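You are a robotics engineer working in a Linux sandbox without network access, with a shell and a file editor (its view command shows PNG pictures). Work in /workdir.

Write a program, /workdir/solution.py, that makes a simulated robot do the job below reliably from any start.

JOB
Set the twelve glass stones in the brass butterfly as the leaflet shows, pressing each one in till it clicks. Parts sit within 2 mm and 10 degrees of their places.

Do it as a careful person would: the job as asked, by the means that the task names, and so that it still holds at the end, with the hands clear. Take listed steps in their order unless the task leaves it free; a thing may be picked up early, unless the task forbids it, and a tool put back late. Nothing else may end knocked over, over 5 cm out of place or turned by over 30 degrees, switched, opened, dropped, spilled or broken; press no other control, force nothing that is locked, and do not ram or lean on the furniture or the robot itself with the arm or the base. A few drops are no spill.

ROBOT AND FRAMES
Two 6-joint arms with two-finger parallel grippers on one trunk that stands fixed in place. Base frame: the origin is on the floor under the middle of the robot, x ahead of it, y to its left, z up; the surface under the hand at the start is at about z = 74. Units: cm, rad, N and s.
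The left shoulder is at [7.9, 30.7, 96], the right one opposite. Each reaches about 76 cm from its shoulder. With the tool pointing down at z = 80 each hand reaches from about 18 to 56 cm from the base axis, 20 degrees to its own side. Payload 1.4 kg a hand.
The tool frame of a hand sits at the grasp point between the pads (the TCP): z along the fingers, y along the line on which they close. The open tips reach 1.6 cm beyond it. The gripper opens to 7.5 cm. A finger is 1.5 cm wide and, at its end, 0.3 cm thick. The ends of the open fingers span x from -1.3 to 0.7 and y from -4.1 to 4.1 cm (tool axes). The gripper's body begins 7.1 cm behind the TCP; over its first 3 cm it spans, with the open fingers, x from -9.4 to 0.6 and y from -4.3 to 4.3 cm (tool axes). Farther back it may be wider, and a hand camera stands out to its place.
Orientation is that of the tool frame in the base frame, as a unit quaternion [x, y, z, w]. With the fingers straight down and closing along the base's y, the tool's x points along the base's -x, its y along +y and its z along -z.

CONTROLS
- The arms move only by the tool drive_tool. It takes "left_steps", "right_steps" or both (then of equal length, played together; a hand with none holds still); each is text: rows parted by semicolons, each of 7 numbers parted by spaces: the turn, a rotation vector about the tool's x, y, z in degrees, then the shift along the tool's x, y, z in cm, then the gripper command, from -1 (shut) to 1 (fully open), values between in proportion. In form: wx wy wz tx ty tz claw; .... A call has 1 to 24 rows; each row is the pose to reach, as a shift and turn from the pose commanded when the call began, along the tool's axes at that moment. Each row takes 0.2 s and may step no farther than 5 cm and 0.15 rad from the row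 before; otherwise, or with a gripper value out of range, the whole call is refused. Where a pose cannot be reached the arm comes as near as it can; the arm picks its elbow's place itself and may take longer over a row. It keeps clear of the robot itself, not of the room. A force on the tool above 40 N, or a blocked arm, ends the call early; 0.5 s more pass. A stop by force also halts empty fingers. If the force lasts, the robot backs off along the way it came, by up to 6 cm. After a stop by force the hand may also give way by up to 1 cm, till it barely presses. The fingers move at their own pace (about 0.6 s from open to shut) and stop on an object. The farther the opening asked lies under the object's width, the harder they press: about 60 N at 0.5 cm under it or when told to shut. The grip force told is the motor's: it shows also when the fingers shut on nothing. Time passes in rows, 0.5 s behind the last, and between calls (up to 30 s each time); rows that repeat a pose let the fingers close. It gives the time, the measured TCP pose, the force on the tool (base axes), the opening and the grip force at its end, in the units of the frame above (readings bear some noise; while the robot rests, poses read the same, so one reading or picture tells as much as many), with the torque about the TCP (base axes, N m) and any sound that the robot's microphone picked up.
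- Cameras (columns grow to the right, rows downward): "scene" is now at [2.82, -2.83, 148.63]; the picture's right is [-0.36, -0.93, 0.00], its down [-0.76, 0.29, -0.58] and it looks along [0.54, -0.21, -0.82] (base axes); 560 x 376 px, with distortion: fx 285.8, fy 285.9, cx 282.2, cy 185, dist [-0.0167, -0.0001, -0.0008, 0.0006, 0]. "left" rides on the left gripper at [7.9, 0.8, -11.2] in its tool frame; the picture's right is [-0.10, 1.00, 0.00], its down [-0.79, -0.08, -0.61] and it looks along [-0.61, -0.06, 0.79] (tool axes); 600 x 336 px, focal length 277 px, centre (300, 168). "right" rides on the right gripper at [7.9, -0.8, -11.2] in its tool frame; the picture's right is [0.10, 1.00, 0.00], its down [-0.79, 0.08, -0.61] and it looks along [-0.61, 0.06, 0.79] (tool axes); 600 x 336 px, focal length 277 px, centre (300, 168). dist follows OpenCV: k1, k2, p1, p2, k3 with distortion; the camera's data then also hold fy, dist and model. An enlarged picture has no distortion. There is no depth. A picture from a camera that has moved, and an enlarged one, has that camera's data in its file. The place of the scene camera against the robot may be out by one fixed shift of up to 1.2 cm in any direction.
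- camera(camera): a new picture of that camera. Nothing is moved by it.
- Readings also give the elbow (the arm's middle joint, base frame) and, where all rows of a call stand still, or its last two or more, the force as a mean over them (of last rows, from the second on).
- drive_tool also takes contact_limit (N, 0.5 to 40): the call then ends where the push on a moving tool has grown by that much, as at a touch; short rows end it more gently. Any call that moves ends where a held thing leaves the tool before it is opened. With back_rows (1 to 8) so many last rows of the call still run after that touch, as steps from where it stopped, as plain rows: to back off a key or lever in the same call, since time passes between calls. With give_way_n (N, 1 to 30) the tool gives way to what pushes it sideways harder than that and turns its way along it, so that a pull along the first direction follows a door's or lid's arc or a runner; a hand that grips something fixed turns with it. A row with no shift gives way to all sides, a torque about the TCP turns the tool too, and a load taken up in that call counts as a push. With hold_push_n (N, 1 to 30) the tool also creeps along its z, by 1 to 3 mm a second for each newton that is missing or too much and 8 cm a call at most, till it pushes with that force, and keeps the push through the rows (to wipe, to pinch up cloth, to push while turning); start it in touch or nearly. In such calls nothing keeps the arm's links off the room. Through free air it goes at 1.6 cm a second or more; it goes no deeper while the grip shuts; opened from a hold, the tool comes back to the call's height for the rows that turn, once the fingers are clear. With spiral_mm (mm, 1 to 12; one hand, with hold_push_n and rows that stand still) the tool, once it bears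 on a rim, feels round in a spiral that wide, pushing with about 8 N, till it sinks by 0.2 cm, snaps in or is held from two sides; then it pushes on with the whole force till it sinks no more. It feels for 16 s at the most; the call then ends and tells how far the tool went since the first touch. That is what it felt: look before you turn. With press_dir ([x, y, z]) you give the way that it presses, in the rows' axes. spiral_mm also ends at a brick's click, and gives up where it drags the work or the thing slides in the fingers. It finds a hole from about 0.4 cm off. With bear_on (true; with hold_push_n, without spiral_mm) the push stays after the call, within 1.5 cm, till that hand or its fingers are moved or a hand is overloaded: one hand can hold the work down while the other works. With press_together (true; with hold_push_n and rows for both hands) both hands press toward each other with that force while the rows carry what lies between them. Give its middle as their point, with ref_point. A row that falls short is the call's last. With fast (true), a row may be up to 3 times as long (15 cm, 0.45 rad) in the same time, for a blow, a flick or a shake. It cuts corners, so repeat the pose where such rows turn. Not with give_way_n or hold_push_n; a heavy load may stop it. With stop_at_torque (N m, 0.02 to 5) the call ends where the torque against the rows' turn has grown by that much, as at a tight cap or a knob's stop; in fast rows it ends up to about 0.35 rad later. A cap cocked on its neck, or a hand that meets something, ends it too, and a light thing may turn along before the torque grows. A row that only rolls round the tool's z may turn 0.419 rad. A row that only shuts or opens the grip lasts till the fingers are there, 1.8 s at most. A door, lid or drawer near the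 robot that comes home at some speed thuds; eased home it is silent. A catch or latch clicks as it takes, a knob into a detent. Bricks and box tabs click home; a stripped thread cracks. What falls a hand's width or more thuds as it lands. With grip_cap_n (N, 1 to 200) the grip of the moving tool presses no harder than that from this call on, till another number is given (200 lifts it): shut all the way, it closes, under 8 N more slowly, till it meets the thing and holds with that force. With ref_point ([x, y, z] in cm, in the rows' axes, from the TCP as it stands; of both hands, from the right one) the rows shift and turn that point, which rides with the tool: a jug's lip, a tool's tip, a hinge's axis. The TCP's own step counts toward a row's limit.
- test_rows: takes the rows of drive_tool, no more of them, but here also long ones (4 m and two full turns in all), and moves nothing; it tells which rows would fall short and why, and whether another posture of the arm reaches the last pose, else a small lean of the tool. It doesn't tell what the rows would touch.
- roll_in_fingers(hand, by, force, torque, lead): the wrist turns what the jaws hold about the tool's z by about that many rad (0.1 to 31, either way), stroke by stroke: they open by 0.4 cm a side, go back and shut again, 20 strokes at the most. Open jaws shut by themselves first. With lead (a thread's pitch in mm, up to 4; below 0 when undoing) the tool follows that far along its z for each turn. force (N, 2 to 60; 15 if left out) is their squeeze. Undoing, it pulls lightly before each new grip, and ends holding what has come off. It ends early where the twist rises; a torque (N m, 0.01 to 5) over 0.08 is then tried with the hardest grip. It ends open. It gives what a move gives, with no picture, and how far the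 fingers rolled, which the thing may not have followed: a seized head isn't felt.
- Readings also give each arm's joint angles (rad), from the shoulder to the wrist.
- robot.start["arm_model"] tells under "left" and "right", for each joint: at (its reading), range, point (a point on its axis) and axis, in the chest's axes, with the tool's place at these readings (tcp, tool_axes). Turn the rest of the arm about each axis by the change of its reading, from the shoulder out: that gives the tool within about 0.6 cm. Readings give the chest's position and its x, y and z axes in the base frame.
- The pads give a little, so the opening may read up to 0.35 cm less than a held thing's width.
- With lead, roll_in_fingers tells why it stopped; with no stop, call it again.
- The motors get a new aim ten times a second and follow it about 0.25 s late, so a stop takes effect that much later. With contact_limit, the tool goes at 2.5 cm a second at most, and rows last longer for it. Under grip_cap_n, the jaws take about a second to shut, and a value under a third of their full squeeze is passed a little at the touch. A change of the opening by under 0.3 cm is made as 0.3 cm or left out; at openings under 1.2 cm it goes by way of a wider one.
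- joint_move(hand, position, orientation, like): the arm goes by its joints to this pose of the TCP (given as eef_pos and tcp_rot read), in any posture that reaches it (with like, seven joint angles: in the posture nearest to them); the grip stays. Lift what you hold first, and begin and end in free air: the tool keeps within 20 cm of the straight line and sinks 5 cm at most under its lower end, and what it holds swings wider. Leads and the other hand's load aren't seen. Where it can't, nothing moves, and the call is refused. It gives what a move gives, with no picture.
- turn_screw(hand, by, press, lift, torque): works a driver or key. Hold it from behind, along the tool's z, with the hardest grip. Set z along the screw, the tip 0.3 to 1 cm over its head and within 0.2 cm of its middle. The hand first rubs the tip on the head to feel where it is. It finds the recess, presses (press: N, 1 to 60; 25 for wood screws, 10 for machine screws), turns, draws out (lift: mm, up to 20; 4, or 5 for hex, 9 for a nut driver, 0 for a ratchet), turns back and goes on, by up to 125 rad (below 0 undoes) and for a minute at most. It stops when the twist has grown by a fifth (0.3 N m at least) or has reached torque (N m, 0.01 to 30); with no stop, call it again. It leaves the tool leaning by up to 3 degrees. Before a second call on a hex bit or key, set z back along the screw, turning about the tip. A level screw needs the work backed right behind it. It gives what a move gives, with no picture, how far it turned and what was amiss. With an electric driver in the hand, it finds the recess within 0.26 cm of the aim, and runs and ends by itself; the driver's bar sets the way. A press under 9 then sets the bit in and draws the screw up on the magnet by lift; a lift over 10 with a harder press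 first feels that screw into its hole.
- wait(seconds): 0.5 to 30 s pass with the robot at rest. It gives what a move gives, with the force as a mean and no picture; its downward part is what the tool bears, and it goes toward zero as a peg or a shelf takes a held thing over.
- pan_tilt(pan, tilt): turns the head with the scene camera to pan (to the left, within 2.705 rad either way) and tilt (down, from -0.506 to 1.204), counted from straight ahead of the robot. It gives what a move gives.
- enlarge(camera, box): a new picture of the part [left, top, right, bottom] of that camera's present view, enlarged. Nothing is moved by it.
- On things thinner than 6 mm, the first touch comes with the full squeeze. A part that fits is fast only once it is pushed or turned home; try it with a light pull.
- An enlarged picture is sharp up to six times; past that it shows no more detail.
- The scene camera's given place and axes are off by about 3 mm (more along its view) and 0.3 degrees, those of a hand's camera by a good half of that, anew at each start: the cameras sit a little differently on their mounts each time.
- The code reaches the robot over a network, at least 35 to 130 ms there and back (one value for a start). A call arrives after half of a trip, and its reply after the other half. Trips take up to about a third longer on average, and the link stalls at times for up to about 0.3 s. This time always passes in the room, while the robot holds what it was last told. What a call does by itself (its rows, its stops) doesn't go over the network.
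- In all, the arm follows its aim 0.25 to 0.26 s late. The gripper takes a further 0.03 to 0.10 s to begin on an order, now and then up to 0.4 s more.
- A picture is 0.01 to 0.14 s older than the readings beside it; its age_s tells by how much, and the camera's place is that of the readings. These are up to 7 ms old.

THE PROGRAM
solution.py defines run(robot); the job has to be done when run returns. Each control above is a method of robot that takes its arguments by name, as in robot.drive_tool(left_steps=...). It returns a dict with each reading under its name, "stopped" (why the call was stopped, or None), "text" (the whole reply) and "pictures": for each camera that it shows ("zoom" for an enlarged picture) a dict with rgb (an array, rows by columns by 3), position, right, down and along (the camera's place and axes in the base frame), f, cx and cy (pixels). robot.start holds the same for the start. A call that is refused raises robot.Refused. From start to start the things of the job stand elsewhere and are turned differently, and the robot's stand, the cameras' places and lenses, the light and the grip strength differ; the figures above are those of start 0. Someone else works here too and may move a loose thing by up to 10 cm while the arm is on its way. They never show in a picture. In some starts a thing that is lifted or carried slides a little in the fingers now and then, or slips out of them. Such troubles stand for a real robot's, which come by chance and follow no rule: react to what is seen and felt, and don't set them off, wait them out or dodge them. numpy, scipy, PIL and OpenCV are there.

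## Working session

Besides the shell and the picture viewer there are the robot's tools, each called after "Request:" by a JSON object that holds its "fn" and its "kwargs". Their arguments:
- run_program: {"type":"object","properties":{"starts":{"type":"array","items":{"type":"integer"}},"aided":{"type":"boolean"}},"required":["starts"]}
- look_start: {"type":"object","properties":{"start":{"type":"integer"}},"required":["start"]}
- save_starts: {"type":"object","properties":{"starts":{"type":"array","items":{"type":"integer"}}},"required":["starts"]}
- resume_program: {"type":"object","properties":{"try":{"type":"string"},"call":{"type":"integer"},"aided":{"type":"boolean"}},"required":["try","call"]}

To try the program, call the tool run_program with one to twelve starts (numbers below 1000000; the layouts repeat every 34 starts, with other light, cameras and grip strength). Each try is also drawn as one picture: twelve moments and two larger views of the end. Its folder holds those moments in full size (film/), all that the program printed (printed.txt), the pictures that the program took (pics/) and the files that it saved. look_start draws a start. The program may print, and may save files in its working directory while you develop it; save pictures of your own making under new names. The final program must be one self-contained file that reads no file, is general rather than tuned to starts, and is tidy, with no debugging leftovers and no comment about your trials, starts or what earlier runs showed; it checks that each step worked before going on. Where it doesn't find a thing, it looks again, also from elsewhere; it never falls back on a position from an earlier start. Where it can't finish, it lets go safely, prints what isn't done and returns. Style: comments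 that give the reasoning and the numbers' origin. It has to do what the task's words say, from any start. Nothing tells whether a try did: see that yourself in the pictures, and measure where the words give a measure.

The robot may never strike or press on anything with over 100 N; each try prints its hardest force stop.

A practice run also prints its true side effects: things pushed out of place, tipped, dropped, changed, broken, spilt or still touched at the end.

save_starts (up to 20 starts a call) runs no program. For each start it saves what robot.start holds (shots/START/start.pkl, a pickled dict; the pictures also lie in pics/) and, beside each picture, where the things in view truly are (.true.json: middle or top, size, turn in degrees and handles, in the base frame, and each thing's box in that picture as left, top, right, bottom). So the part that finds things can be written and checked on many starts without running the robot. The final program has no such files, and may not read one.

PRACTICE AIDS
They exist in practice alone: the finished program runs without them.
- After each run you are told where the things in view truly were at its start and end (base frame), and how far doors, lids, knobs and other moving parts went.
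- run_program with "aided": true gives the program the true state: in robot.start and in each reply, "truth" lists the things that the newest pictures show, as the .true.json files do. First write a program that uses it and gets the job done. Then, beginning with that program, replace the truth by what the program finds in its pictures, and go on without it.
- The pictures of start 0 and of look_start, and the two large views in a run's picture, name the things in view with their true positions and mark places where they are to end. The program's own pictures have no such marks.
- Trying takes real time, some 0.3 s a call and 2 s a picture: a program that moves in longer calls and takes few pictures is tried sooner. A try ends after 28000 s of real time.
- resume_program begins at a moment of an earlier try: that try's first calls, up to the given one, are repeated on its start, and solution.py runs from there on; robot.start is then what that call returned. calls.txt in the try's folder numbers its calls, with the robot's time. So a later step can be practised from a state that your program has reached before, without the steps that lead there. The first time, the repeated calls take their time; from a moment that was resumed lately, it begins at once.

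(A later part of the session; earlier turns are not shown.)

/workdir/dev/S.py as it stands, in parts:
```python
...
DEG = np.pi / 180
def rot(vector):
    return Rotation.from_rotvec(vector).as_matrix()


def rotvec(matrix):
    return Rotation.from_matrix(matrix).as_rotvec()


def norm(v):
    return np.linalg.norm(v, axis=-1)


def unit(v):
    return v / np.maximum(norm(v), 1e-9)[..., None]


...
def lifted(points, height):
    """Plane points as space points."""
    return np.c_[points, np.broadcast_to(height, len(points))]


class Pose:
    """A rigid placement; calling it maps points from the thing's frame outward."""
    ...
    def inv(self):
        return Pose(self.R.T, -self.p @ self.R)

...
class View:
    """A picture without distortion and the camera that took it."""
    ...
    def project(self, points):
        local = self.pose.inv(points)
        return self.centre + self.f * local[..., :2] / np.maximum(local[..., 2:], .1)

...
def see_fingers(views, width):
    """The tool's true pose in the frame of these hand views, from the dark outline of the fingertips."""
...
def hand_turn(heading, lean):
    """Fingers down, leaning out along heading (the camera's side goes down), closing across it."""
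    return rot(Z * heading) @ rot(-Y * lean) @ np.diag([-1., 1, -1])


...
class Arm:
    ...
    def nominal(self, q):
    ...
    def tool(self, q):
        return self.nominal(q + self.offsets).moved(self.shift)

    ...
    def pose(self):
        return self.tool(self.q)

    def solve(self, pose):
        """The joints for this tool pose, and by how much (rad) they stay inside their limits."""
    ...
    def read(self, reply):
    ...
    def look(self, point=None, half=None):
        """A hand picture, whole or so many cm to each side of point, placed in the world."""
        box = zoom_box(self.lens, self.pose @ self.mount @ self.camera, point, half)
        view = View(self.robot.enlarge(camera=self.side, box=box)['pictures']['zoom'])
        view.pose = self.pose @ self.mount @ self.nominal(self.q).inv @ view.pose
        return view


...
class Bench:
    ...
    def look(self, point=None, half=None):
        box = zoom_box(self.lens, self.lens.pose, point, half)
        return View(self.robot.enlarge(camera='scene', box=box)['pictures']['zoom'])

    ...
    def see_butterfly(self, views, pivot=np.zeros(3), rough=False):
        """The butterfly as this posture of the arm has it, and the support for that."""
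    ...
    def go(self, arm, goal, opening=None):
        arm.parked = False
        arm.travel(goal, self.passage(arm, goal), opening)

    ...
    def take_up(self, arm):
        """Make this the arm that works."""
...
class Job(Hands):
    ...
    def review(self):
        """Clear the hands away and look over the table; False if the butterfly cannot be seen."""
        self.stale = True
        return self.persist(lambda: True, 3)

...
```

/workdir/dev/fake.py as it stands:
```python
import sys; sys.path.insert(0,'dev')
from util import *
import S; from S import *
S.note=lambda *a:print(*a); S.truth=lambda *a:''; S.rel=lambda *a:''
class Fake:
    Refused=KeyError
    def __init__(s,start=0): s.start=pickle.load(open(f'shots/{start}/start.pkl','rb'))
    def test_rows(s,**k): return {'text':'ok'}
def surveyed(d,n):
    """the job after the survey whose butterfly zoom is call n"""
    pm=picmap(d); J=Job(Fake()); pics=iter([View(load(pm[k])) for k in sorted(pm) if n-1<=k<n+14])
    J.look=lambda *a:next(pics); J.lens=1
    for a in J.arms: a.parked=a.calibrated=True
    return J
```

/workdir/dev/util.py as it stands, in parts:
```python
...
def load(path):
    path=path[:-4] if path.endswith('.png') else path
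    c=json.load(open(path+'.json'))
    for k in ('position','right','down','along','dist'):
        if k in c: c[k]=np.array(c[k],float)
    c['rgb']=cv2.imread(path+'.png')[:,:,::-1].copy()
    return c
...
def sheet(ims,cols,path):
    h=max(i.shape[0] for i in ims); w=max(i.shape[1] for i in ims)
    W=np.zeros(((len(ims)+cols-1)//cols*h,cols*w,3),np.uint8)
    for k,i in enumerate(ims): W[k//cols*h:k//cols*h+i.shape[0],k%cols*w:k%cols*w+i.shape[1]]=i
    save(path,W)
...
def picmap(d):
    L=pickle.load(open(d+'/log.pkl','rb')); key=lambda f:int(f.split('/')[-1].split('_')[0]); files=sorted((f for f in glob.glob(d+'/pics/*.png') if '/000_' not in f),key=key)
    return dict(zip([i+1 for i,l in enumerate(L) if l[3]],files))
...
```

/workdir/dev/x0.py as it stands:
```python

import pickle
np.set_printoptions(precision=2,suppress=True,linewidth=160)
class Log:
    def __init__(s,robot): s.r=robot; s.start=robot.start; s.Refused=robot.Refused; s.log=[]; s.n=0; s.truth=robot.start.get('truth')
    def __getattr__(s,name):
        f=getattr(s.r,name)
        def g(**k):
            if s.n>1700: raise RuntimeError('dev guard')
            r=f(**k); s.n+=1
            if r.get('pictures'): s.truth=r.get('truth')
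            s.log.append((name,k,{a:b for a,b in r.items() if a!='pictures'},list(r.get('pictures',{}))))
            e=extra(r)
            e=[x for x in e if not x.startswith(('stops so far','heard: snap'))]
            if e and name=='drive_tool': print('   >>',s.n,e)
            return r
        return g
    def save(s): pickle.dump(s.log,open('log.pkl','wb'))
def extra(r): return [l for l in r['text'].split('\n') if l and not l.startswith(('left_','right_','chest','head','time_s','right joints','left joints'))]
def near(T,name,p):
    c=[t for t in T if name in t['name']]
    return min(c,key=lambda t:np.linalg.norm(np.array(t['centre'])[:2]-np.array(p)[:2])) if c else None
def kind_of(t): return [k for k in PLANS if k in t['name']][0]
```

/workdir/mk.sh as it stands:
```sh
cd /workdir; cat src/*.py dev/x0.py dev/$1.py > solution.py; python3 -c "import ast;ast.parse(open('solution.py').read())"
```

View /workdir/v/a.png

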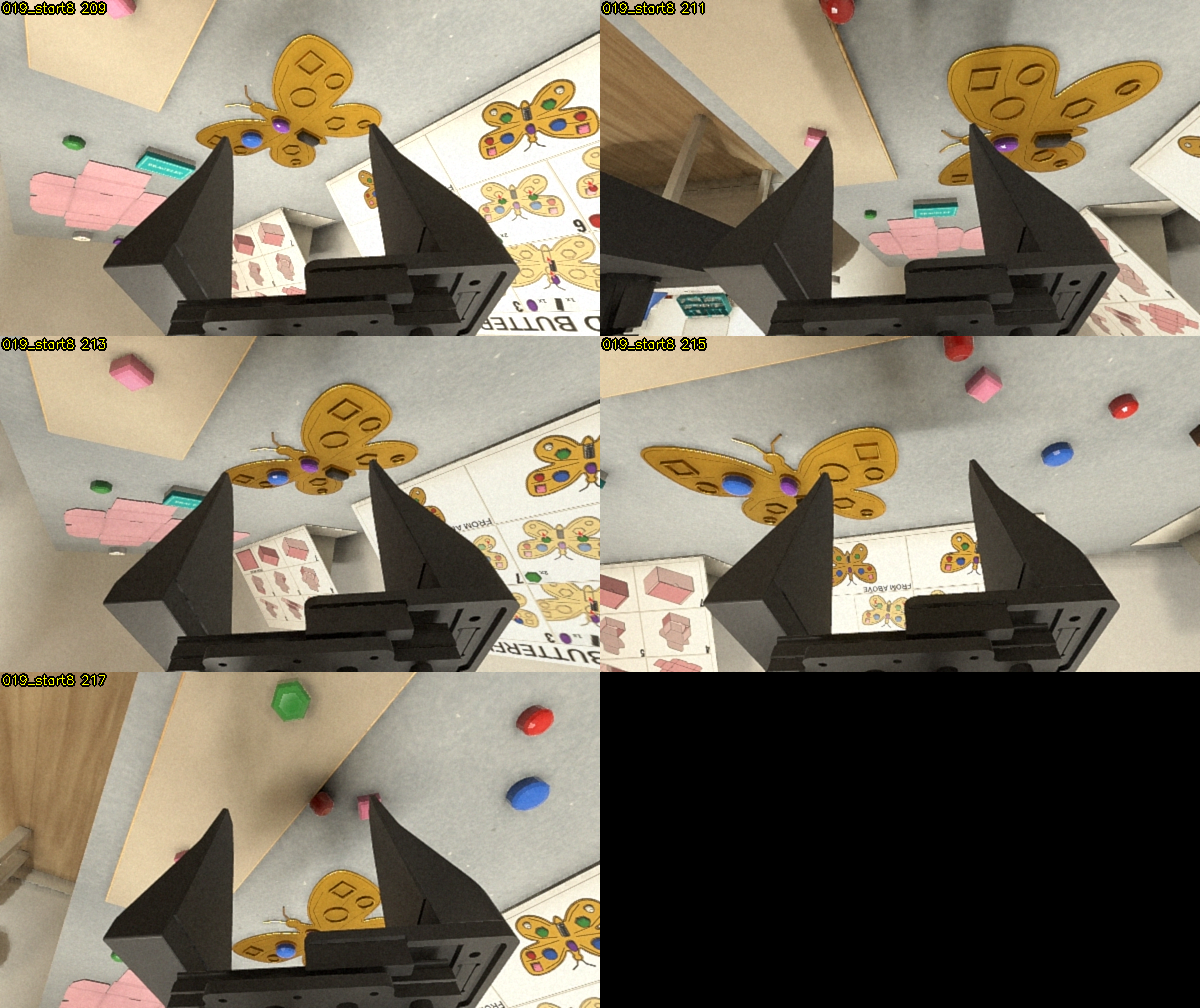

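```bash
cd /workdir && cat > dev/t43.py <<'E'
from joints import *
import re
np.set_printoptions(precision=1,suppress=True,linewidth=190)
def one(d):
    pm=picmap(d); L=pickle.load(open(d+'/log.pkl','rb')); out=[]
    for l in open(d+'/printed.txt',errors='ignore'):
        m=re.match(r'#\d+ butterfly \S+ \S+ \[(.*)\] (\S+)',l)
        if m: fly=Pose(rot(Z*float(m[2])*DEG),np.array(m[1].split(),float))
        m=re.match(r'#(\d+) calibrated (\w+)',l)
        if not m: continue
        J=Job(Fake()); J.fly=fly; arm=J.arms[m[2]=='left']; ns=sorted(k for k in pm if k<=int(m[1]))[-5:]
        if m[2]=='right' and '8' not in d[-2:]: continue
        S=[];views=[]
        for n in ns:
            arm.read([x[2] for x in L[:n] if 'left_eef_pos' in x[2]][-1])
            v=View(load(pm[n])); cam=arm.nominal(arm.q).inv@v.pose; v.pose=arm.pose@arm.mount@cam
            seen,sup=J.see_butterfly([v],rough=True); v.pose=cam; views.append(v)
            S.append((arm.q,(arm.pose@arm.mount).inv@seen,sup)); arm.mount=see_fingers(views,arm.width).inv
            def old(x):
                arm.offsets,arm.shift=x[:6],x[6:]
                pairs=[(arm.tool(q)@arm.mount,fly@s.inv) for q,s,_ in S]
                return np.concatenate([np.r_[rotvec(a.R@b.R.T)/.003,(a.p-b.p)/.15] for a,b in pairs]+[x[:6]/[.012,.012,.012,.04,.04,.04],x[6:]/.7])
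            def new(x):
                arm.offsets,arm.shift=x[:6],x[6:]
                pairs=[(arm.tool(q)@arm.mount@s,min(1,sup/500)) for q,s,sup in S]
                return np.concatenate([w*np.r_[rotvec(a.R@fly.R.T)/.003,(a.p-fly.p)/.15] for a,w in pairs]+[x[:6]/[.012,.012,.012,.04,.04,.04],x[6:]/.7])
            r=least_squares(old,np.r_[arm.offsets,arm.shift],loss='soft_l1'); old(r.x)
        s='%s %s dist %.0f sup %s\n'%(d[5:],m[2],norm((fly.p-arm.base)[:2]),[int(x[2]) for x in S])
        for f in (old,new):
            r=least_squares(f,np.zeros(9),loss='soft_l1'); s+='   %s %s %s res %s\n'%(f.__name__,r.x[:6]/DEG,r.x[6:],np.abs(r.fun[:-9]).reshape(-1,6).max(1))
        out.append(s)
    return ''.join(out)
from multiprocessing import Pool
print(''.join(Pool(4).map(one,sorted(glob.glob('runs/019_*')))))
E
nproc; OMP_NUM_THREADS=1 python3 dev/t43.py
```

```text
2
019_start10 left dist 61 sup [809, 680, 701, 909, 667]
   old [ 0.2  1.  -0.1  4.3 -0.2 -0.5] [ 0.5  0.9 -0.5] res [4.4 1.5 6.3 2.4 0.9]
   new [ 0.2  1.2 -0.1  4.1 -0.2 -0.4] [ 0.4  0.8 -0.3] res [4.9 1.6 6.9 2.4 1. ]
019_start17 left dist 59 sup [1043, 694, 827, 908, 890]
   old [-0.5  0.5  0.3  3.7 -0.8  0.6] [ 1.4  1.7 -0.7] res [0.6 1.4 0.5 0.9 4.3]
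   new [-0.5  0.5  0.3  3.7 -0.8  0.6] [ 1.4  1.7 -0.7] res [0.7 1.4 0.5 1.  4.3]
019_start26 left dist 64 sup [1027, 870, 901, 1099, 760]
   old [ 0.5  0.1  0.3  0.6 -0.9  1.5] [ 0.1  0.5 -1. ] res [1.1 0.9 0.9 0.9 0.9]
   new [ 0.5  0.1  0.3  0.6 -0.9  1.5] [ 0.1  0.5 -1. ] res [1.1 0.8 0.9 0.9 1. ]
019_start30 left dist 70 sup [832, 802, 694, 815, 592]
   old [ 0.5  0.1  0.1 -1.4 -1.5  1.3] [-0.1 -0.2 -1. ] res [0.6 0.9 1.  1.6 1.3]
   new [ 0.6  0.1  0.2 -1.4 -1.5  1.4] [-0.1 -0.3 -1. ] res [0.7 0.8 0.7 1.4 1.2]
019_start6 left dist 78 sup [489, 526, 520, 501, 286]
   old [-0.2  0.3  0.3  0.2  0.6  1.7] [ 0.8  1.1 -0.6] res [0.8 1.1 1.7 0.8 1.8]
   new [-0.2  0.4  0.4  0.1  0.6  1.7] [ 0.7  1.1 -0.5] res [0.7 1.  1.7 0.6 1.2]
019_start8 right dist 50 sup [1070, 1015, 928, 916, 973]
   old [-0.6 -0.2  0.2 -2.6  0.6  2.8] [-0.4 -0.  -0.8] res [0.8 0.4 0.7 0.6 0.5]
   new [-0.6 -0.2  0.2 -2.6  0.6  2.8] [-0.4 -0.  -0.8] res [0.8 0.4 0.7 0.6 0.6]
019_start8 left dist 74 sup [617, 607, 587, 622, 352]
   old [ 0.2  0.3  0.  -5.1  1.4 -2.2] [-0.4  0.4 -0.7] res [ 1.9  1.2 10.6  0.9  5.6]
   new [ 0.2  0.3 -0.  -5.1  1.4 -2.2] [-0.4  0.5 -0.7] res [ 1.9  1.4 12.1  0.9  4.9]
019_start8 left dist 75 sup [601, 606, 571, 636, 344]
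   old [ 0.3  0.2  0.  -5.1  1.4 -2.2] [-0.4  0.4 -0.8] res [ 1.4  1.7 10.2  1.1  5.5]
   new [ 0.3  0.3 -0.  -5.1  1.4 -2.2] [-0.4  0.4 -0.7] res [ 1.3  1.9 11.8  1.   4.7]
019_start8 left dist 75 sup [607, 585, 579, 630, 349]
   old [ 0.2  0.3  0.  -5.2  1.4 -2.2] [-0.5  0.4 -0.7] res [1.4 2.5 9.4 0.9 4.9]
   new [ 0.2  0.3  0.  -5.2  1.4 -2.2] [-0.4  0.5 -0.7] res [ 1.3  2.9 10.8  0.8  4.2]
```

```bash
cd /workdir && sed -e "s/if m\[2\]=='right' and '8' not in d\[-2:\]: continue/pass/" -e "s/for f in (old,new):/for f in (old,):/" dev/t43.py > dev/t44.py && python3 - <<'E'
s=open('/workdir/dev/t44.py').read()
s=s.replace("        out.append(s)","""        old(r.x); s=s.split('\\n')[0][:30]+' off %s\\n'%(r.x[:6]/DEG)
        if np.abs(r.fun[:-9]).max()>2.2:
          for q,se,sup in S:
            a=arm.tool(q)@arm.mount; b=fly@se.inv; A=rot(Z*q[0]).T
            s+='      q %s pitch %.0f rot %s pos %s\\n'%((q/DEG).round(),(q[1:4].sum())/DEG,A@rotvec(b.R@a.R.T)/DEG,A@(b.p-a.p)*10)
        out.append(s)""")
open('/workdir/dev/t44.py','w').write(s)
E
OMP_NUM_THREADS=1 python3 dev/t44.py
```

```text
019_start10 left dist 61 sup [ off [ 0.2  1.  -0.1  4.3 -0.2 -0.5]
      q [-28.  51.  50.  59.  -0.  -1.] pitch 160 rot [ 0.  -0.2  0.2] pos [4.9 4.7 1.1]
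      q [-26.  64.  35.  57. -18.  45.] pitch 157 rot [-0.1  0.1 -0.1] pos [-1.5 -2.   0.1]
      q [-30.  20. 115.   5.   1.  -1.] pitch 140 rot [ 0.1 -0.3  0.1] pos [ 6.7  7.1 -0.3]
      q [-34.  67.  31.  61.  19. -47.] pitch 159 rot [-0.2  0.3  0.1] pos [-1.1 -1.2 -0.4]
      q [-30.  65.  36.  69.   0.  -1.] pitch 170 rot [ 0.   0.  -0.1] pos [ 0.2 -1.3 -0.5]
019_start10 right dist 62 sup  off [-0.4  0.4  0.5 -0.2  1.7 -2.9]
019_start17 right dist 55 sup  off [-0.   0.4  0.2  5.2 -1.  -2.4]
      q [26. 33. 81. 46.  0.  1.] pitch 160 rot [-0.  -0.1 -0.2] pos [ 0.7 -0.8  0.5]
      q [ 30.  41.  80.  37. -17.  49.] pitch 158 rot [ 0.1 -0.  -0.1] pos [ 0.5 -0.9  0.2]
      q [ 25.   3. 136.  -0.   1.   2.] pitch 139 rot [-0.  -0.   0.2] pos [-0.4  0.5 -1.2]
      q [ 21.  41.  80.  37.  19. -45.] pitch 158 rot [-0.2  0.   0.1] pos [1.1 1.  0.8]
      q [25. 52. 61. 56.  1.  2.] pitch 169 rot [ 0.1  0.2 -0. ] pos [-4.8  2.2 -0.8]
019_start17 left dist 59 sup [ off [-0.5  0.5  0.3  3.7 -0.8  0.6]
      q [-36.  46.  60.  54.  -0.  -0.] pitch 160 rot [-0.  -0.1  0.1] pos [0.3 0.9 0.8]
      q [-35.  55.  54.  49. -17.  43.] pitch 158 rot [ 0.2  0.1 -0.1] pos [-0.2 -0.3  0.1]
      q [-40.  15. 123.   4.   3.  -5.] pitch 141 rot [-0.  -0.  -0.1] pos [-0.   0.7 -0.6]
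      q [-43.  57.  50.  52.  20. -50.] pitch 160 rot [ 0.  -0.1 -0. ] pos [0.9 1.  0.3]
      q [-39.  67.  33.  71.   1.  -4.] pitch 171 rot [-0.1  0.1  0. ] pos [-4.4 -4.8 -0.9]
019_start19 right dist 56 sup  off [-0.1  0.1  0.1 -1.  -1.2 -0.5]
019_start26 left dist 64 sup [ off [ 0.5  0.1  0.3  0.6 -0.9  1.5]
019_start26 right dist 67 sup  off [-0.3  0.2  0.3 -0.6  0.5 -0.5]
019_start29 right dist 51 sup  off [-0.1  0.2  0.4 -1.6  0.4  1.1]
019_start30 right dist 58 sup  off [-0.3  0.5  0.1  3.  -0.7  4.4]
019_start30 left dist 70 sup [ off [ 0.5  0.1  0.1 -1.4 -1.5  1.3]
019_start6 right dist 59 sup [ off [ 0.   0.4 -0.1  2.7  0.1  0.7]
019_start6 right dist 52 sup [ off [ 0.1 -0.   0.3  2.6  0.2  0.8]
019_start6 left dist 78 sup [4 off [-0.2  0.3  0.3  0.2  0.6  1.7]
019_start8 right dist 50 sup [ off [-0.6 -0.2  0.2 -2.6  0.6  2.8]
019_start8 left dist 74 sup [6 off [ 0.2  0.3  0.  -5.1  1.4 -2.2]
      q [-48.  60.  34.  66.  -0.  -0.] pitch 160 rot [-0.1  0.   0.3] pos [-0.5  3.5 -0.5]
      q [-45.  66.  34.  68. -20.  48.] pitch 168 rot [0.2 0.1 0.2] pos [ 1.   1.7 -0.3]
      q [-48.  48.  70.  32.  -1.   2.] pitch 150 rot [-0.   0.1 -0.8] pos [ -8.  -14.1   1.1]
      q [-52.  66.  34.  68.  17. -44.] pitch 168 rot [-0.2  0.1  0. ] pos [-0.8  1.1  0. ]
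      q [-48.  59.  49.  72.  -1.   2.] pitch 180 rot [ 0.2 -0.3 -0.6] pos [-3.9 -7.8 -0.4]
019_start8 left dist 75 sup [6 off [ 0.3  0.2  0.  -5.1  1.4 -2.2]
      q [-48.  60.  35.  65.  -0.  -0.] pitch 160 rot [-0.1  0.1  0.2] pos [-0.7  2.3 -0.4]
      q [-44.  67.  34.  68. -20.  48.] pitch 168 rot [0.2 0.1 0.2] pos [ 1.4  2.1 -0.1]
      q [-48.  48.  71.  32.  -2.   2.] pitch 150 rot [-0.   0.  -0.8] pos [ -7.8 -13.6   1.2]
      q [-52.  66.  34.  68.  17. -44.] pitch 168 rot [-0.2  0.1  0.1] pos [-0.8  1.4  0.2]
      q [-48.  59.  50.  72.  -1.   3.] pitch 180 rot [ 0.4 -0.5 -0.7] pos [-3.8 -7.7 -1.1]
019_start8 left dist 75 sup [6 off [ 0.2  0.3  0.  -5.2  1.4 -2.2]
      q [-48.  60.  35.  65.  -0.  -0.] pitch 160 rot [-0.1  0.1  0.2] pos [-0.1  2.9 -0.5]
      q [-44.  67.  34.  68. -20.  48.] pitch 168 rot [0.2 0.1 0.3] pos [ 2.2  3.1 -0.2]
      q [-48.  48.  71.  32.  -2.   2.] pitch 150 rot [ 0.   0.1 -0.7] pos [ -7.2 -12.6   1.5]
      q [-52.  65.  36.  66.  17. -44.] pitch 168 rot [-0.2  0.   0. ] pos [-0.9  0.9  0. ]
      q [-48.  59.  49.  72.  -1.   2.] pitch 180 rot [ 0.3 -0.4 -0.6] pos [-3.3 -7.  -0.8]
```

```bash
cd /workdir && python3 - <<'E'
import pickle,numpy as np
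for d,a,b in (('019_start8',205,218),('019_start17',370,455)):
    L=pickle.load(open('runs/%s/log.pkl'%d,'rb'))
    for i in range(a,b):
        name,k,r,p=L[i-1]
        t=[x for x in r.get('truth') or [] if 'butterfly' in x['name'] and 'leaf' not in x['name']]
        if t or d[-1]=='8': print(i,name,r.get('chest position'),r.get('chest axes'),[(x['name'],x.get('centre'),x.get('turn')) for x in t][:1])
print(L[372][2].keys())
E
```

```text
205 drive_tool [-0.0, 0.01, 95.98] [[1.0, 0.0, 0.0], [0.0, 1.0, 0.0], [0.0, 0.0, 1.0]] [('brass butterfly', [55.1, -25.3, 74.3], None)]
206 drive_tool [-0.0, 0.01, 95.98] [[1.0, 0.0, 0.0], [0.0, 1.0, 0.0], [0.0, 0.0, 1.0]] [('brass butterfly', [55.1, -25.3, 74.3], None)]
207 drive_tool [-0.0, 0.01, 95.98] [[1.0, 0.0, 0.0], [0.0, 1.0, 0.0], [0.0, 0.0, 1.0]] [('brass butterfly', [55.1, -25.3, 74.3], None)]
208 drive_tool [-0.0, 0.01, 95.98] [[1.0, 0.0, 0.0], [0.0, 1.0, 0.0], [0.0, 0.0, 1.0]] [('brass butterfly', [55.1, -25.3, 74.3], None)]
209 enlarge None None [('brass butterfly', [55.1, -25.3, 74.3], None)]
210 drive_tool [-0.0, 0.01, 95.98] [[1.0, 0.0, 0.0], [0.0, 1.0, 0.0], [0.0, 0.0, 1.0]] [('brass butterfly', [55.1, -25.3, 74.3], None)]
211 enlarge None None [('brass butterfly', [55.1, -25.3, 74.3], None)]
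212 drive_tool [-0.0, 0.01, 95.98] [[1.0, 0.0, 0.0], [0.0, 1.0, 0.0], [0.0, 0.0, 1.0]] [('brass butterfly', [55.1, -25.3, 74.3], None)]
213 enlarge None None [('brass butterfly', [55.1, -25.3, 74.3], None)]
214 drive_tool [-0.0, 0.01, 95.98] [[1.0, 0.0, 0.0], [0.0, 1.0, 0.0], [0.0, 0.0, 1.0]] [('brass butterfly', [55.1, -25.3, 74.3], None)]
215 enlarge None None [('brass butterfly', [55.1, -25.3, 74.3], None)]
216 drive_tool [-0.0, 0.01, 95.98] [[1.0, 0.0, 0.0], [0.0, 1.0, 0.0], [0.0, 0.0, 1.0]] [('brass butterfly', [55.1, -25.3, 74.3], None)]
217 enlarge None None [('brass butterfly', [55.1, -25.3, 74.3], None)]
370 drive_tool [-0.01, 0.01, 96.0] [[1.0, 0.0, 0.0], [0.0, 1.0, 0.0], [0.0, 0.0, 1.0]] [('brass butterfly', [53.6, -5.9, 74.3], None)]
371 drive_tool [-0.01, 0.01, 96.0] [[1.0, 0.0, 0.0], [0.0, 1.0, 0.0], [0.0, 0.0, 1.0]] [('brass butterfly', [53.6, -5.9, 74.3], None)]
372 drive_tool [-0.01, 0.01, 96.0] [[1.0, 0.0, 0.0], [0.0, 1.0, 0.0], [0.0, 0.0, 1.0]] [('brass butterfly', [53.6, -5.9, 74.3], None)]
373 enlarge None None [('brass butterfly', [53.6, -5.9, 74.3], None)]
374 drive_tool [-0.01, 0.01, 96.0] [[1.0, 0.0, 0.0], [0.0, 1.0, 0.0], [0.0, 0.0, 1.0]] [('brass butterfly', [53.6, -5.9, 74.3], None)]
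375 drive_tool [-0.01, 0.01, 96.0] [[1.0, 0.0, 0.0], [0.0, 1.0, 0.0], [0.0, 0.0, 1.0]] [('brass butterfly', [53.6, -5.9, 74.3], None)]
376 drive_tool [-0.01, 0.01, 96.0] [[1.0, 0.0, 0.0], [0.0, 1.0, 0.0], [0.0, 0.0, 1.0]] [('brass butterfly', [53.6, -5.9, 74.3], None)]
377 enlarge None None [('brass butterfly', [53.6, -5.9, 74.3], None)]
378 enlarge None None [('brass butterfly', [53.6, -5.9, 74.3], None)]
379 drive_tool [-0.01, 0.01, 96.0] [[1.0, 0.0, 0.0], [0.0, 1.0, 0.0], [0.0, 0.0, 1.0]] [('brass butterfly', [53.6, -5.9, 74.3], None)]
380 drive_tool [-0.01, 0.01, 96.0] [[1.0, 0.0, 0.0], [0.0, 1.0, 0.0], [0.0, 0.0, 1.0]] [('brass butterfly', [53.6, -5.9, 74.3], None)]
381 drive_tool [-0.01, 0.01, 96.0] [[1.0, 0.0, 0.0], [0.0, 1.0, 0.0], [0.0, 0.0, 1.0]] [('brass butterfly', [53.6, -5.9, 74.3], None)]
382 drive_tool [-0.01, 0.01, 96.0] [[1.0, 0.0, 0.0], [0.0, 1.0, 0.0], [0.0, 0.0, 1.0]] [('brass butterfly', [53.6, -5.9, 74.3], None)]
383 drive_tool [-0.02, 0.01, 96.0] [[1.0, 0.0, 0.0001], [0.0, 1.0, 0.0], [-0.0001, 0.0, 1.0]] [('brass butterfly', [53.6, -5.9, 74.3], None)]
384 drive_tool [-0.03, 0.01, 96.0] [[1.0, 0.0, 0.0003], [0.0, 1.0, 0.0], [-0.0003, 0.0, 1.0]] [('brass butterfly', [53.6, -5.9, 74.3], None)]
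385 drive_tool [-0.05, 0.02, 96.0] [[1.0, 0.0, 0.0004], [0.0, 1.0, -0.0001], [-0.0004, 0.0001, 1.0]] [('brass butterfly', [53.6, -5.9, 74.3], None)]
386 drive_tool [-0.05, 0.02, 96.0] [[1.0, 0.0, 0.0005], [0.0, 1.0, -0.0001], [-0.0005, 0.0001, 1.0]] [('brass butterfly', [53.6, -5.9, 74.3], None)]
387 drive_tool [-0.02, 0.01, 96.0] [[1.0, 0.0, 0.0001], [0.0, 1.0, 0.0], [-0.0001, 0.0, 1.0]] [('brass butterfly', [53.6, -5.9, 74.3], None)]
388 drive_tool [-0.01, 0.01, 96.0] [[1.0, 0.0, 0.0], [0.0, 1.0, 0.0], [0.0, 0.0, 1.0]] [('brass butterfly', [53.6, -5.9, 74.3], None)]
389 enlarge None None [('brass butterfly', [53.6, -5.9, 74.3], None)]
390 enlarge None None [('brass butterfly', [53.6, -5.9, 74.3], None)]
391 drive_tool [-0.01, 0.01, 96.0] [[1.0, 0.0, 0.0], [0.0, 1.0, 0.0], [0.0, 0.0, 1.0]] [('brass butterfly', [53.6, -5.9, 74.3], None)]
392 drive_tool [-0.01, 0.01, 96.0] [[1.0, 0.0, 0.0], [0.0, 1.0, 0.0], [0.0, 0.0, 1.0]] [('brass butterfly', [53.6, -5.9, 74.3], None)]
393 drive_tool [-0.01, 0.01, 96.0] [[1.0, 0.0, 0.0], [0.0, 1.0, 0.0], [0.0, 0.0, 1.0]] [('brass butterfly', [53.6, -5.9, 74.3], None)]
394 drive_tool [-0.02, 0.01, 96.0] [[1.0, 0.0, 0.0001], [0.0, 1.0, 0.0], [-0.0001, 0.0, 1.0]] [('brass butterfly', [53.6, -5.9, 74.3], None)]
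395 drive_tool [-0.01, 0.01, 96.0] [[1.0, 0.0, 0.0], [0.0, 1.0, 0.0], [0.0, 0.0, 1.0]] [('brass butterfly', [53.6, -5.9, 74.3], None)]
396 drive_tool [-0.02, 0.01, 96.0] [[1.0, 0.0, 0.0001], [0.0, 1.0, 0.0], [-0.0001, 0.0, 1.0]] [('brass butterfly', [53.6, -5.9, 74.3], None)]
397 drive_tool [-0.03, 0.02, 96.0] [[1.0, 0.0, 0.0002], [0.0, 1.0, -0.0001], [-0.0002, 0.0001, 1.0]] [('brass butterfly', [53.6, -5.9, 74.3], None)]
398 drive_tool [-0.04, 0.02, 96.0] [[1.0, 0.0, 0.0004], [0.0, 1.0, -0.0001], [-0.0004, 0.0001, 1.0]] [('brass butterfly', [53.6, -5.9, 74.3], None)]
399 drive_tool [-0.04, 0.02, 96.0] [[1.0, 0.0, 0.0004], [0.0, 1.0, -0.0001], [-0.0004, 0.0001, 1.0]] [('brass butterfly', [53.6, -5.9, 74.3], None)]
400 drive_tool [-0.02, 0.01, 96.0] [[1.0, 0.0, 0.0001], [0.0, 1.0, 0.0], [-0.0001, 0.0, 1.0]] [('brass butterfly', [53.6, -5.9, 74.3], None)]
401 drive_tool [-0.01, 0.01, 96.0] [[1.0, 0.0, 0.0], [0.0, 1.0, 0.0], [0.0, 0.0, 1.0]] [('brass butterfly', [53.6, -5.9, 74.3], None)]
402 enlarge None None [('brass butterfly', [53.6, -5.9, 74.3], None)]
403 enlarge None None [('brass butterfly', [53.6, -5.9, 74.3], None)]
404 drive_tool [-0.01, 0.01, 96.0] [[1.0, 0.0, 0.0], [0.0, 1.0, 0.0], [0.0, 0.0, 1.0]] [('brass butterfly', [53.6, -5.9, 74.3], None)]
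405 drive_tool [-0.01, 0.01, 96.0] [[1.0, 0.0, 0.0], [0.0, 1.0, 0.0], [0.0, 0.0, 1.0]] [('brass butterfly', [53.6, -5.9, 74.3], None)]
406 drive_tool [-0.01, 0.01, 96.0] [[1.0, 0.0, 0.0], [0.0, 1.0, 0.0], [0.0, 0.0, 1.0]] [('brass butterfly', [53.6, -5.9, 74.3], None)]
407 drive_tool [-0.01, 0.01, 96.0] [[1.0, 0.0, 0.0], [0.0, 1.0, 0.0], [0.0, 0.0, 1.0]] [('brass butterfly', [53.6, -5.9, 74.3], None)]
408 drive_tool [-0.01, 0.01, 96.0] [[1.0, 0.0, 0.0], [0.0, 1.0, 0.0], [0.0, 0.0, 1.0]] [('brass butterfly', [53.6, -5.9, 74.3], None)]
409 drive_tool [-0.02, 0.01, 96.0] [[1.0, 0.0, 0.0001], [0.0, 1.0, 0.0], [-0.0001, 0.0, 1.0]] [('brass butterfly', [53.6, -5.9, 74.3], None)]
410 drive_tool [-0.03, 0.01, 96.0] [[1.0, 0.0, 0.0002], [0.0, 1.0, -0.0001], [-0.0002, 0.0001, 1.0]] [('brass butterfly', [53.6, -5.9, 74.3], None)]
411 drive_tool [-0.04, 0.02, 96.0] [[1.0, 0.0, 0.0003], [0.0, 1.0, -0.0001], [-0.0003, 0.0001, 1.0]] [('brass butterfly', [53.6, -5.9, 74.3], None)]
412 drive_tool [-0.04, 0.02, 96.0] [[1.0, 0.0, 0.0004], [0.0, 1.0, -0.0001], [-0.0004, 0.0001, 1.0]] [('brass butterfly', [53.6, -5.9, 74.3], None)]
413 drive_tool [-0.05, 0.02, 96.0] [[1.0, 0.0, 0.0005], [0.0, 1.0, -0.0001], [-0.0005, 0.0001, 1.0]] [('brass butterfly', [53.6, -5.9, 74.3], None)]
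414 drive_tool [-0.02, 0.01, 96.0] [[1.0, 0.0, 0.0001], [0.0, 1.0, 0.0], [-0.0001, 0.0, 1.0]] [('brass butterfly', [53.6, -5.9, 74.3], None)]
415 drive_tool [-0.01, 0.01, 96.0] [[1.0, 0.0, 0.0], [0.0, 1.0, 0.0], [0.0, 0.0, 1.0]] [('brass butterfly', [53.6, -5.9, 74.3], None)]
416 enlarge None None [('brass butterfly', [53.6, -5.9, 74.3], None)]
417 enlarge None None [('brass butterfly', [53.6, -5.9, 74.3], None)]
418 drive_tool [-0.01, 0.01, 96.0] [[1.0, 0.0, 0.0], [0.0, 1.0, 0.0], [0.0, 0.0, 1.0]] [('brass butterfly', [53.6, -5.9, 74.3], None)]
419 drive_tool [-0.01, 0.01, 96.0] [[1.0, 0.0, 0.0], [0.0, 1.0, 0.0], [0.0, 0.0, 1.0]] [('brass butterfly', [53.6, -5.9, 74.3], None)]
420 drive_tool [-0.01, 0.01, 96.0] [[1.0, 0.0, 0.0], [0.0, 1.0, 0.0], [0.0, 0.0, 1.0]] [('brass butterfly', [53.6, -5.9, 74.3], None)]
421 drive_tool [-0.01, 0.01, 96.0] [[1.0, 0.0, 0.0], [0.0, 1.0, 0.0], [0.0, 0.0, 1.0]] [('brass butterfly', [53.6, -5.9, 74.3], None)]
422 drive_tool [-0.01, 0.01, 96.0] [[1.0, 0.0, 0.0], [0.0, 1.0, 0.0], [0.0, 0.0, 1.0]] [('brass butterfly', [53.6, -5.9, 74.3], None)]
423 drive_tool [-0.02, 0.01, 96.0] [[1.0, 0.0, 0.0001], [0.0, 1.0, 0.0], [-0.0001, 0.0, 1.0]] [('brass butterfly', [53.6, -6.0, 74.3], None)]
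424 drive_tool [-0.03, 0.01, 96.0] [[1.0, 0.0, 0.0002], [0.0, 1.0, -0.0001], [-0.0002, 0.0001, 1.0]] [('brass butterfly', [53.6, -6.0, 74.3], None)]
425 drive_tool [-0.03, 0.02, 96.0] [[1.0, 0.0, 0.0003], [0.0, 1.0, -0.0001], [-0.0003, 0.0001, 1.0]] [('brass butterfly', [53.6, -6.0, 74.3], None)]
426 drive_tool [-0.01, 0.01, 96.0] [[1.0, 0.0, 0.0], [0.0, 1.0, 0.0], [0.0, 0.0, 1.0]] [('brass butterfly', [53.6, -6.0, 74.3], None)]
427 drive_tool [-0.01, 0.01, 96.0] [[1.0, 0.0, 0.0], [0.0, 1.0, 0.0], [0.0, 0.0, 1.0]] [('brass butterfly', [53.6, -6.0, 74.3], None)]
428 drive_tool [-0.01, 0.01, 96.0] [[1.0, 0.0, 0.0], [0.0, 1.0, 0.0], [0.0, 0.0, 1.0]] [('brass butterfly', [53.6, -6.0, 74.3], None)]
429 drive_tool [-0.01, 0.01, 96.0] [[1.0, 0.0, 0.0], [0.0, 1.0, 0.0], [0.0, 0.0, 1.0]] [('brass butterfly', [53.6, -6.0, 74.3], None)]
430 drive_tool [-0.01, 0.01, 96.0] [[1.0, 0.0, 0.0], [0.0, 1.0, 0.0], [0.0, 0.0, 1.0]] [('brass butterfly', [53.6, -6.0, 74.3], None)]
431 drive_tool [-0.01, 0.01, 96.0] [[1.0, 0.0, 0.0], [0.0, 1.0, 0.0], [0.0, 0.0, 1.0]] [('brass butterfly', [53.6, -6.0, 74.3], None)]
432 test_rows None None [('brass butterfly', [53.6, -6.0, 74.3], None)]
433 drive_tool [-0.01, 0.01, 96.0] [[1.0, 0.0, 0.0], [0.0, 1.0, 0.0], [0.0, 0.0, 1.0]] [('brass butterfly', [53.6, -6.0, 74.3], None)]
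434 drive_tool [-0.01, 0.01, 96.0] [[1.0, 0.0, 0.0], [0.0, 1.0, 0.0], [0.0, 0.0, 1.0]] [('brass butterfly', [53.6, -6.0, 74.3], None)]
435 enlarge None None [('brass butterfly', [53.6, -6.0, 74.3], None)]
436 test_rows None None [('brass butterfly', [53.6, -6.0, 74.3], None)]
437 drive_tool [-0.01, 0.01, 96.0] [[1.0, 0.0, 0.0], [0.0, 1.0, 0.0], [0.0, 0.0, 1.0]] [('brass butterfly', [53.6, -6.0, 74.3], None)]
438 drive_tool [-0.01, 0.01, 96.0] [[1.0, 0.0, 0.0], [0.0, 1.0, 0.0], [0.0, 0.0, 1.0]] [('brass butterfly', [53.6, -6.0, 74.3], None)]
439 enlarge None None [('brass butterfly', [53.6, -6.0, 74.3], None)]
440 drive_tool [-0.01, 0.01, 96.0] [[1.0, 0.0, 0.0], [0.0, 1.0, 0.0], [0.0, 0.0, 1.0]] [('brass butterfly', [53.6, -6.0, 74.3], None)]
441 drive_tool [-0.01, 0.01, 96.0] [[1.0, 0.0, 0.0], [0.0, 1.0, 0.0], [0.0, 0.0, 1.0]] [('brass butterfly', [53.6, -6.0, 74.3], None)]
442 drive_tool [-0.01, 0.01, 96.0] [[1.0, 0.0, 0.0], [0.0, 1.0, 0.0], [0.0, 0.0, 1.0]] [('brass butterfly', [53.6, -6.0, 74.3], None)]
443 drive_tool [-0.01, 0.01, 96.0] [[1.0, 0.0, 0.0], [0.0, 1.0, 0.0], [0.0, 0.0, 1.0]] [('brass butterfly', [53.6, -6.0, 74.3], None)]
444 drive_tool [-0.01, 0.01, 96.0] [[1.0, 0.0, 0.0], [0.0, 1.0, 0.0], [0.0, 0.0, 1.0]] [('brass butterfly', [53.6, -6.0, 74.3], None)]
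445 drive_tool [-0.01, 0.01, 96.0] [[1.0, 0.0, 0.0], [0.0, 1.0, 0.0], [0.0, 0.0, 1.0]] [('brass butterfly', [53.6, -6.0, 74.3], None)]
446 drive_tool [-0.01, 0.01, 96.0] [[1.0, 0.0, 0.0], [0.0, 1.0, 0.0], [0.0, 0.0, 1.0]] [('brass butterfly', [53.6, -6.0, 74.3], None)]
447 drive_tool [-0.01, 0.01, 96.0] [[1.0, 0.0, 0.0], [0.0, 1.0, 0.0], [0.0, 0.0, 1.0]] [('brass butterfly', [53.6, -6.0, 74.3], None)]
448 drive_tool [-0.01, 0.01, 96.0] [[1.0, 0.0, 0.0], [0.0, 1.0, 0.0], [0.0, 0.0, 1.0]] [('brass butterfly', [53.6, -6.0, 74.3], None)]
449 enlarge None None [('brass butterfly', [53.6, -6.0, 74.3], None)]
450 drive_tool [-0.01, 0.01, 96.0] [[1.0, 0.0, 0.0], [0.0, 1.0, 0.0], [0.0, 0.0, 1.0]] [('brass butterfly', [53.6, -6.0, 74.3], None)]
451 drive_tool [-0.01, 0.01, 96.0] [[1.0, 0.0, 0.0], [0.0, 1.0, 0.0], [0.0, 0.0, 1.0]] [('brass butterfly', [53.6, -6.0, 74.3], None)]
452 enlarge None None [('brass butterfly', [53.6, -6.0, 74.3], None)]
453 enlarge None None [('brass butterfly', [53.6, -6.0, 74.3], None)]
454 drive_tool [-0.01, 0.01, 96.0] [[1.0, 0.0, 0.0], [0.0, 1.0, 0.0], [0.0, 0.0, 1.0]] [('brass butterfly', [53.7, -6.0, 74.3], None)]
dict_keys(['stopped', 'text', '2.96 times; it has an f, cx and cy of its own', 'truth'])
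```

```bash
cd /workdir && cat > dev/t45.py <<'E'
from joints import *
import re
np.set_printoptions(precision=2,suppress=True,linewidth=190)
d='runs/019_start8'; pm=picmap(d); L=pickle.load(open(d+'/log.pkl','rb'))
fly=Pose(rot(Z*86.75*DEG),[55.95,-25.21,73.38]); J=Job(Fake()); J.fly=fly; arm=J.arms[1]
arm.offsets=np.array([.2,.3,0,-5.1,1.4,-2.2])*DEG; arm.shift=np.array([-.4,.4,-.7]); ims=[]
for n in (209,211,213,215,217):
    r=[x[2] for x in L[:n] if 'left_eef_pos' in x[2]][-1]; arm.read(r); c=load(pm[n])
    v=View(c); cam=arm.nominal(arm.q).inv@v.pose; v.pose=arm.pose@cam
    print(n,cam.p,r['left_eef_pos'],arm.nominal(arm.q).p,r['left_joint angles'],c.get('age_s'))
    seen,sup=J.see_butterfly([v],rough=True); print('   ',sup,seen.p-fly.p,rotvec(seen.R@fly.R.T)/DEG)
    im=cv2.resize(c['rgb'],None,fx=2,fy=2,interpolation=cv2.INTER_CUBIC)
    for P,col in ((seen,(0,255,0)),(fly,(255,0,0))):
        for p in v.project(P(lifted(J.butterfly.outline,-.17)))[::3]: cv2.circle(im,tuple(np.int32(p*2+1)),1,col,-1)
    ims.append(im[:450,300:1000])
sheet(ims[1:],2,'v/a.png')
E
python3 dev/t45.py
```

```text
209 [  7.91   0.83 -11.32] [42.16, -9.97, 89.35] [42.16 -9.97 89.35] [0.834, 1.047, 0.0, 0.595, 1.147, 1.566, 0.002] 0.044
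    618.2958317617573 [-0.34 -0.42  0.08] [ 0.02 -0.01 -0.34]
211 [  7.92   0.79 -11.34] [42.1, -9.31, 84.06] [42.1  -9.31 84.06] [0.782, 1.15, 0.0, 0.602, 1.185, 1.229, -0.834] 0.026
    607.3055861660665 [-0.32 -0.19  0.08] [-0.19  0.13 -0.2 ]
213 [  7.91   0.84 -11.32] [41.79, -10.58, 84.27] [ 41.79 -10.58  84.27] [0.843, 0.838, 0.0, 1.229, 0.557, 1.548, -0.033] 0.028
    587.6483758751124 [ 1.73  0.45 -0.07] [-0.03 -0.01  0.77]
215 [  7.86   0.81 -11.3 ] [40.13, -10.8, 83.94] [ 40.13 -10.8   83.94] [0.911, 1.152, 0.0, 0.599, 1.185, 1.871, 0.771] 0.042
    623.025599338795 [-0.04 -0.21  0.04] [ 0.07 -0.12 -0.04]
217 [  7.92   0.83 -11.31] [36.02, -3.99, 83.37] [36.02 -3.99 83.37] [0.843, 1.037, 0.0, 0.855, 1.253, 1.55, -0.037] 0.038
    352.04758942791807 [ 0.97  0.38 -0.12] [0.13 0.42 0.64]
```

View /workdir/v/a.png

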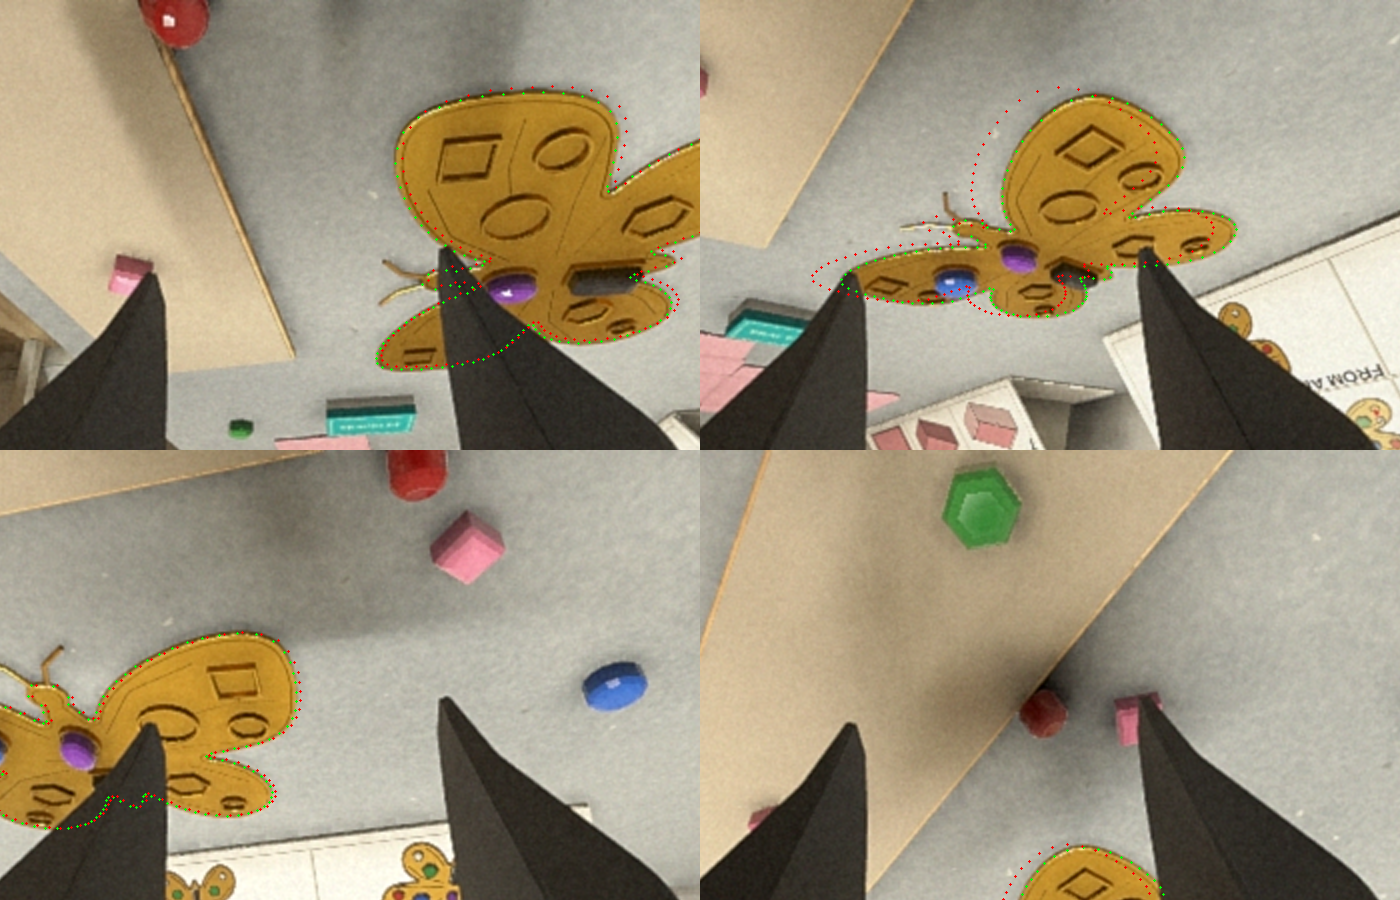

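```bash
cd /workdir && cat > dev/x9.py <<'E'
def run(robot):
    global ROBOT
    ROBOT=robot=Log(robot); J=Job(robot); J.review(); out=[]
    for arm in J.arms:
        try: J.take_up(arm)
        except Trouble as t: print(t)
        toward=J.fly.p-arm.base; bearing,o=np.arctan2(toward[1],toward[0]),unit(toward*[1,1,0]); D=min(norm(toward[:2]),64)
        seq=[(l,D-8,0) for l in (5,12,19,26,33,40,33,26,19,12,5)]+[(25,r,0) for r in (D-22,D-16,D-10,D-6,D-3,D,D+3,D,D-3,D-6,D-10,D-16)]
        for lean,r,turn in seq:
            goal=Pose(hand_turn(bearing+turn*DEG,lean*DEG),arm.base*[1,1,0]+o*r+Z*(J.level+9))
            if arm.solve(goal)[1]<.1: continue
            J.go(arm,goal,7.5); v=arm.look(); seen,sup=J.see_butterfly([v],rough=True)
            out.append((arm.side,arm.q,(arm.pose@arm.mount).inv(seen.p),(arm.pose@arm.mount).R.T@seen.R,sup))
            print(arm.side[0],lean,int(r),(arm.q/DEG).round(),int(sup),seen.p-J.fly.p,(rotvec(seen.R@J.fly.R.T)/DEG).round(1))
    pickle.dump((out,J.fly.p,J.fly.R),open('sweep.pkl','wb')); robot.save()
E
sh mk.sh x9
```

```text
(no output)
```

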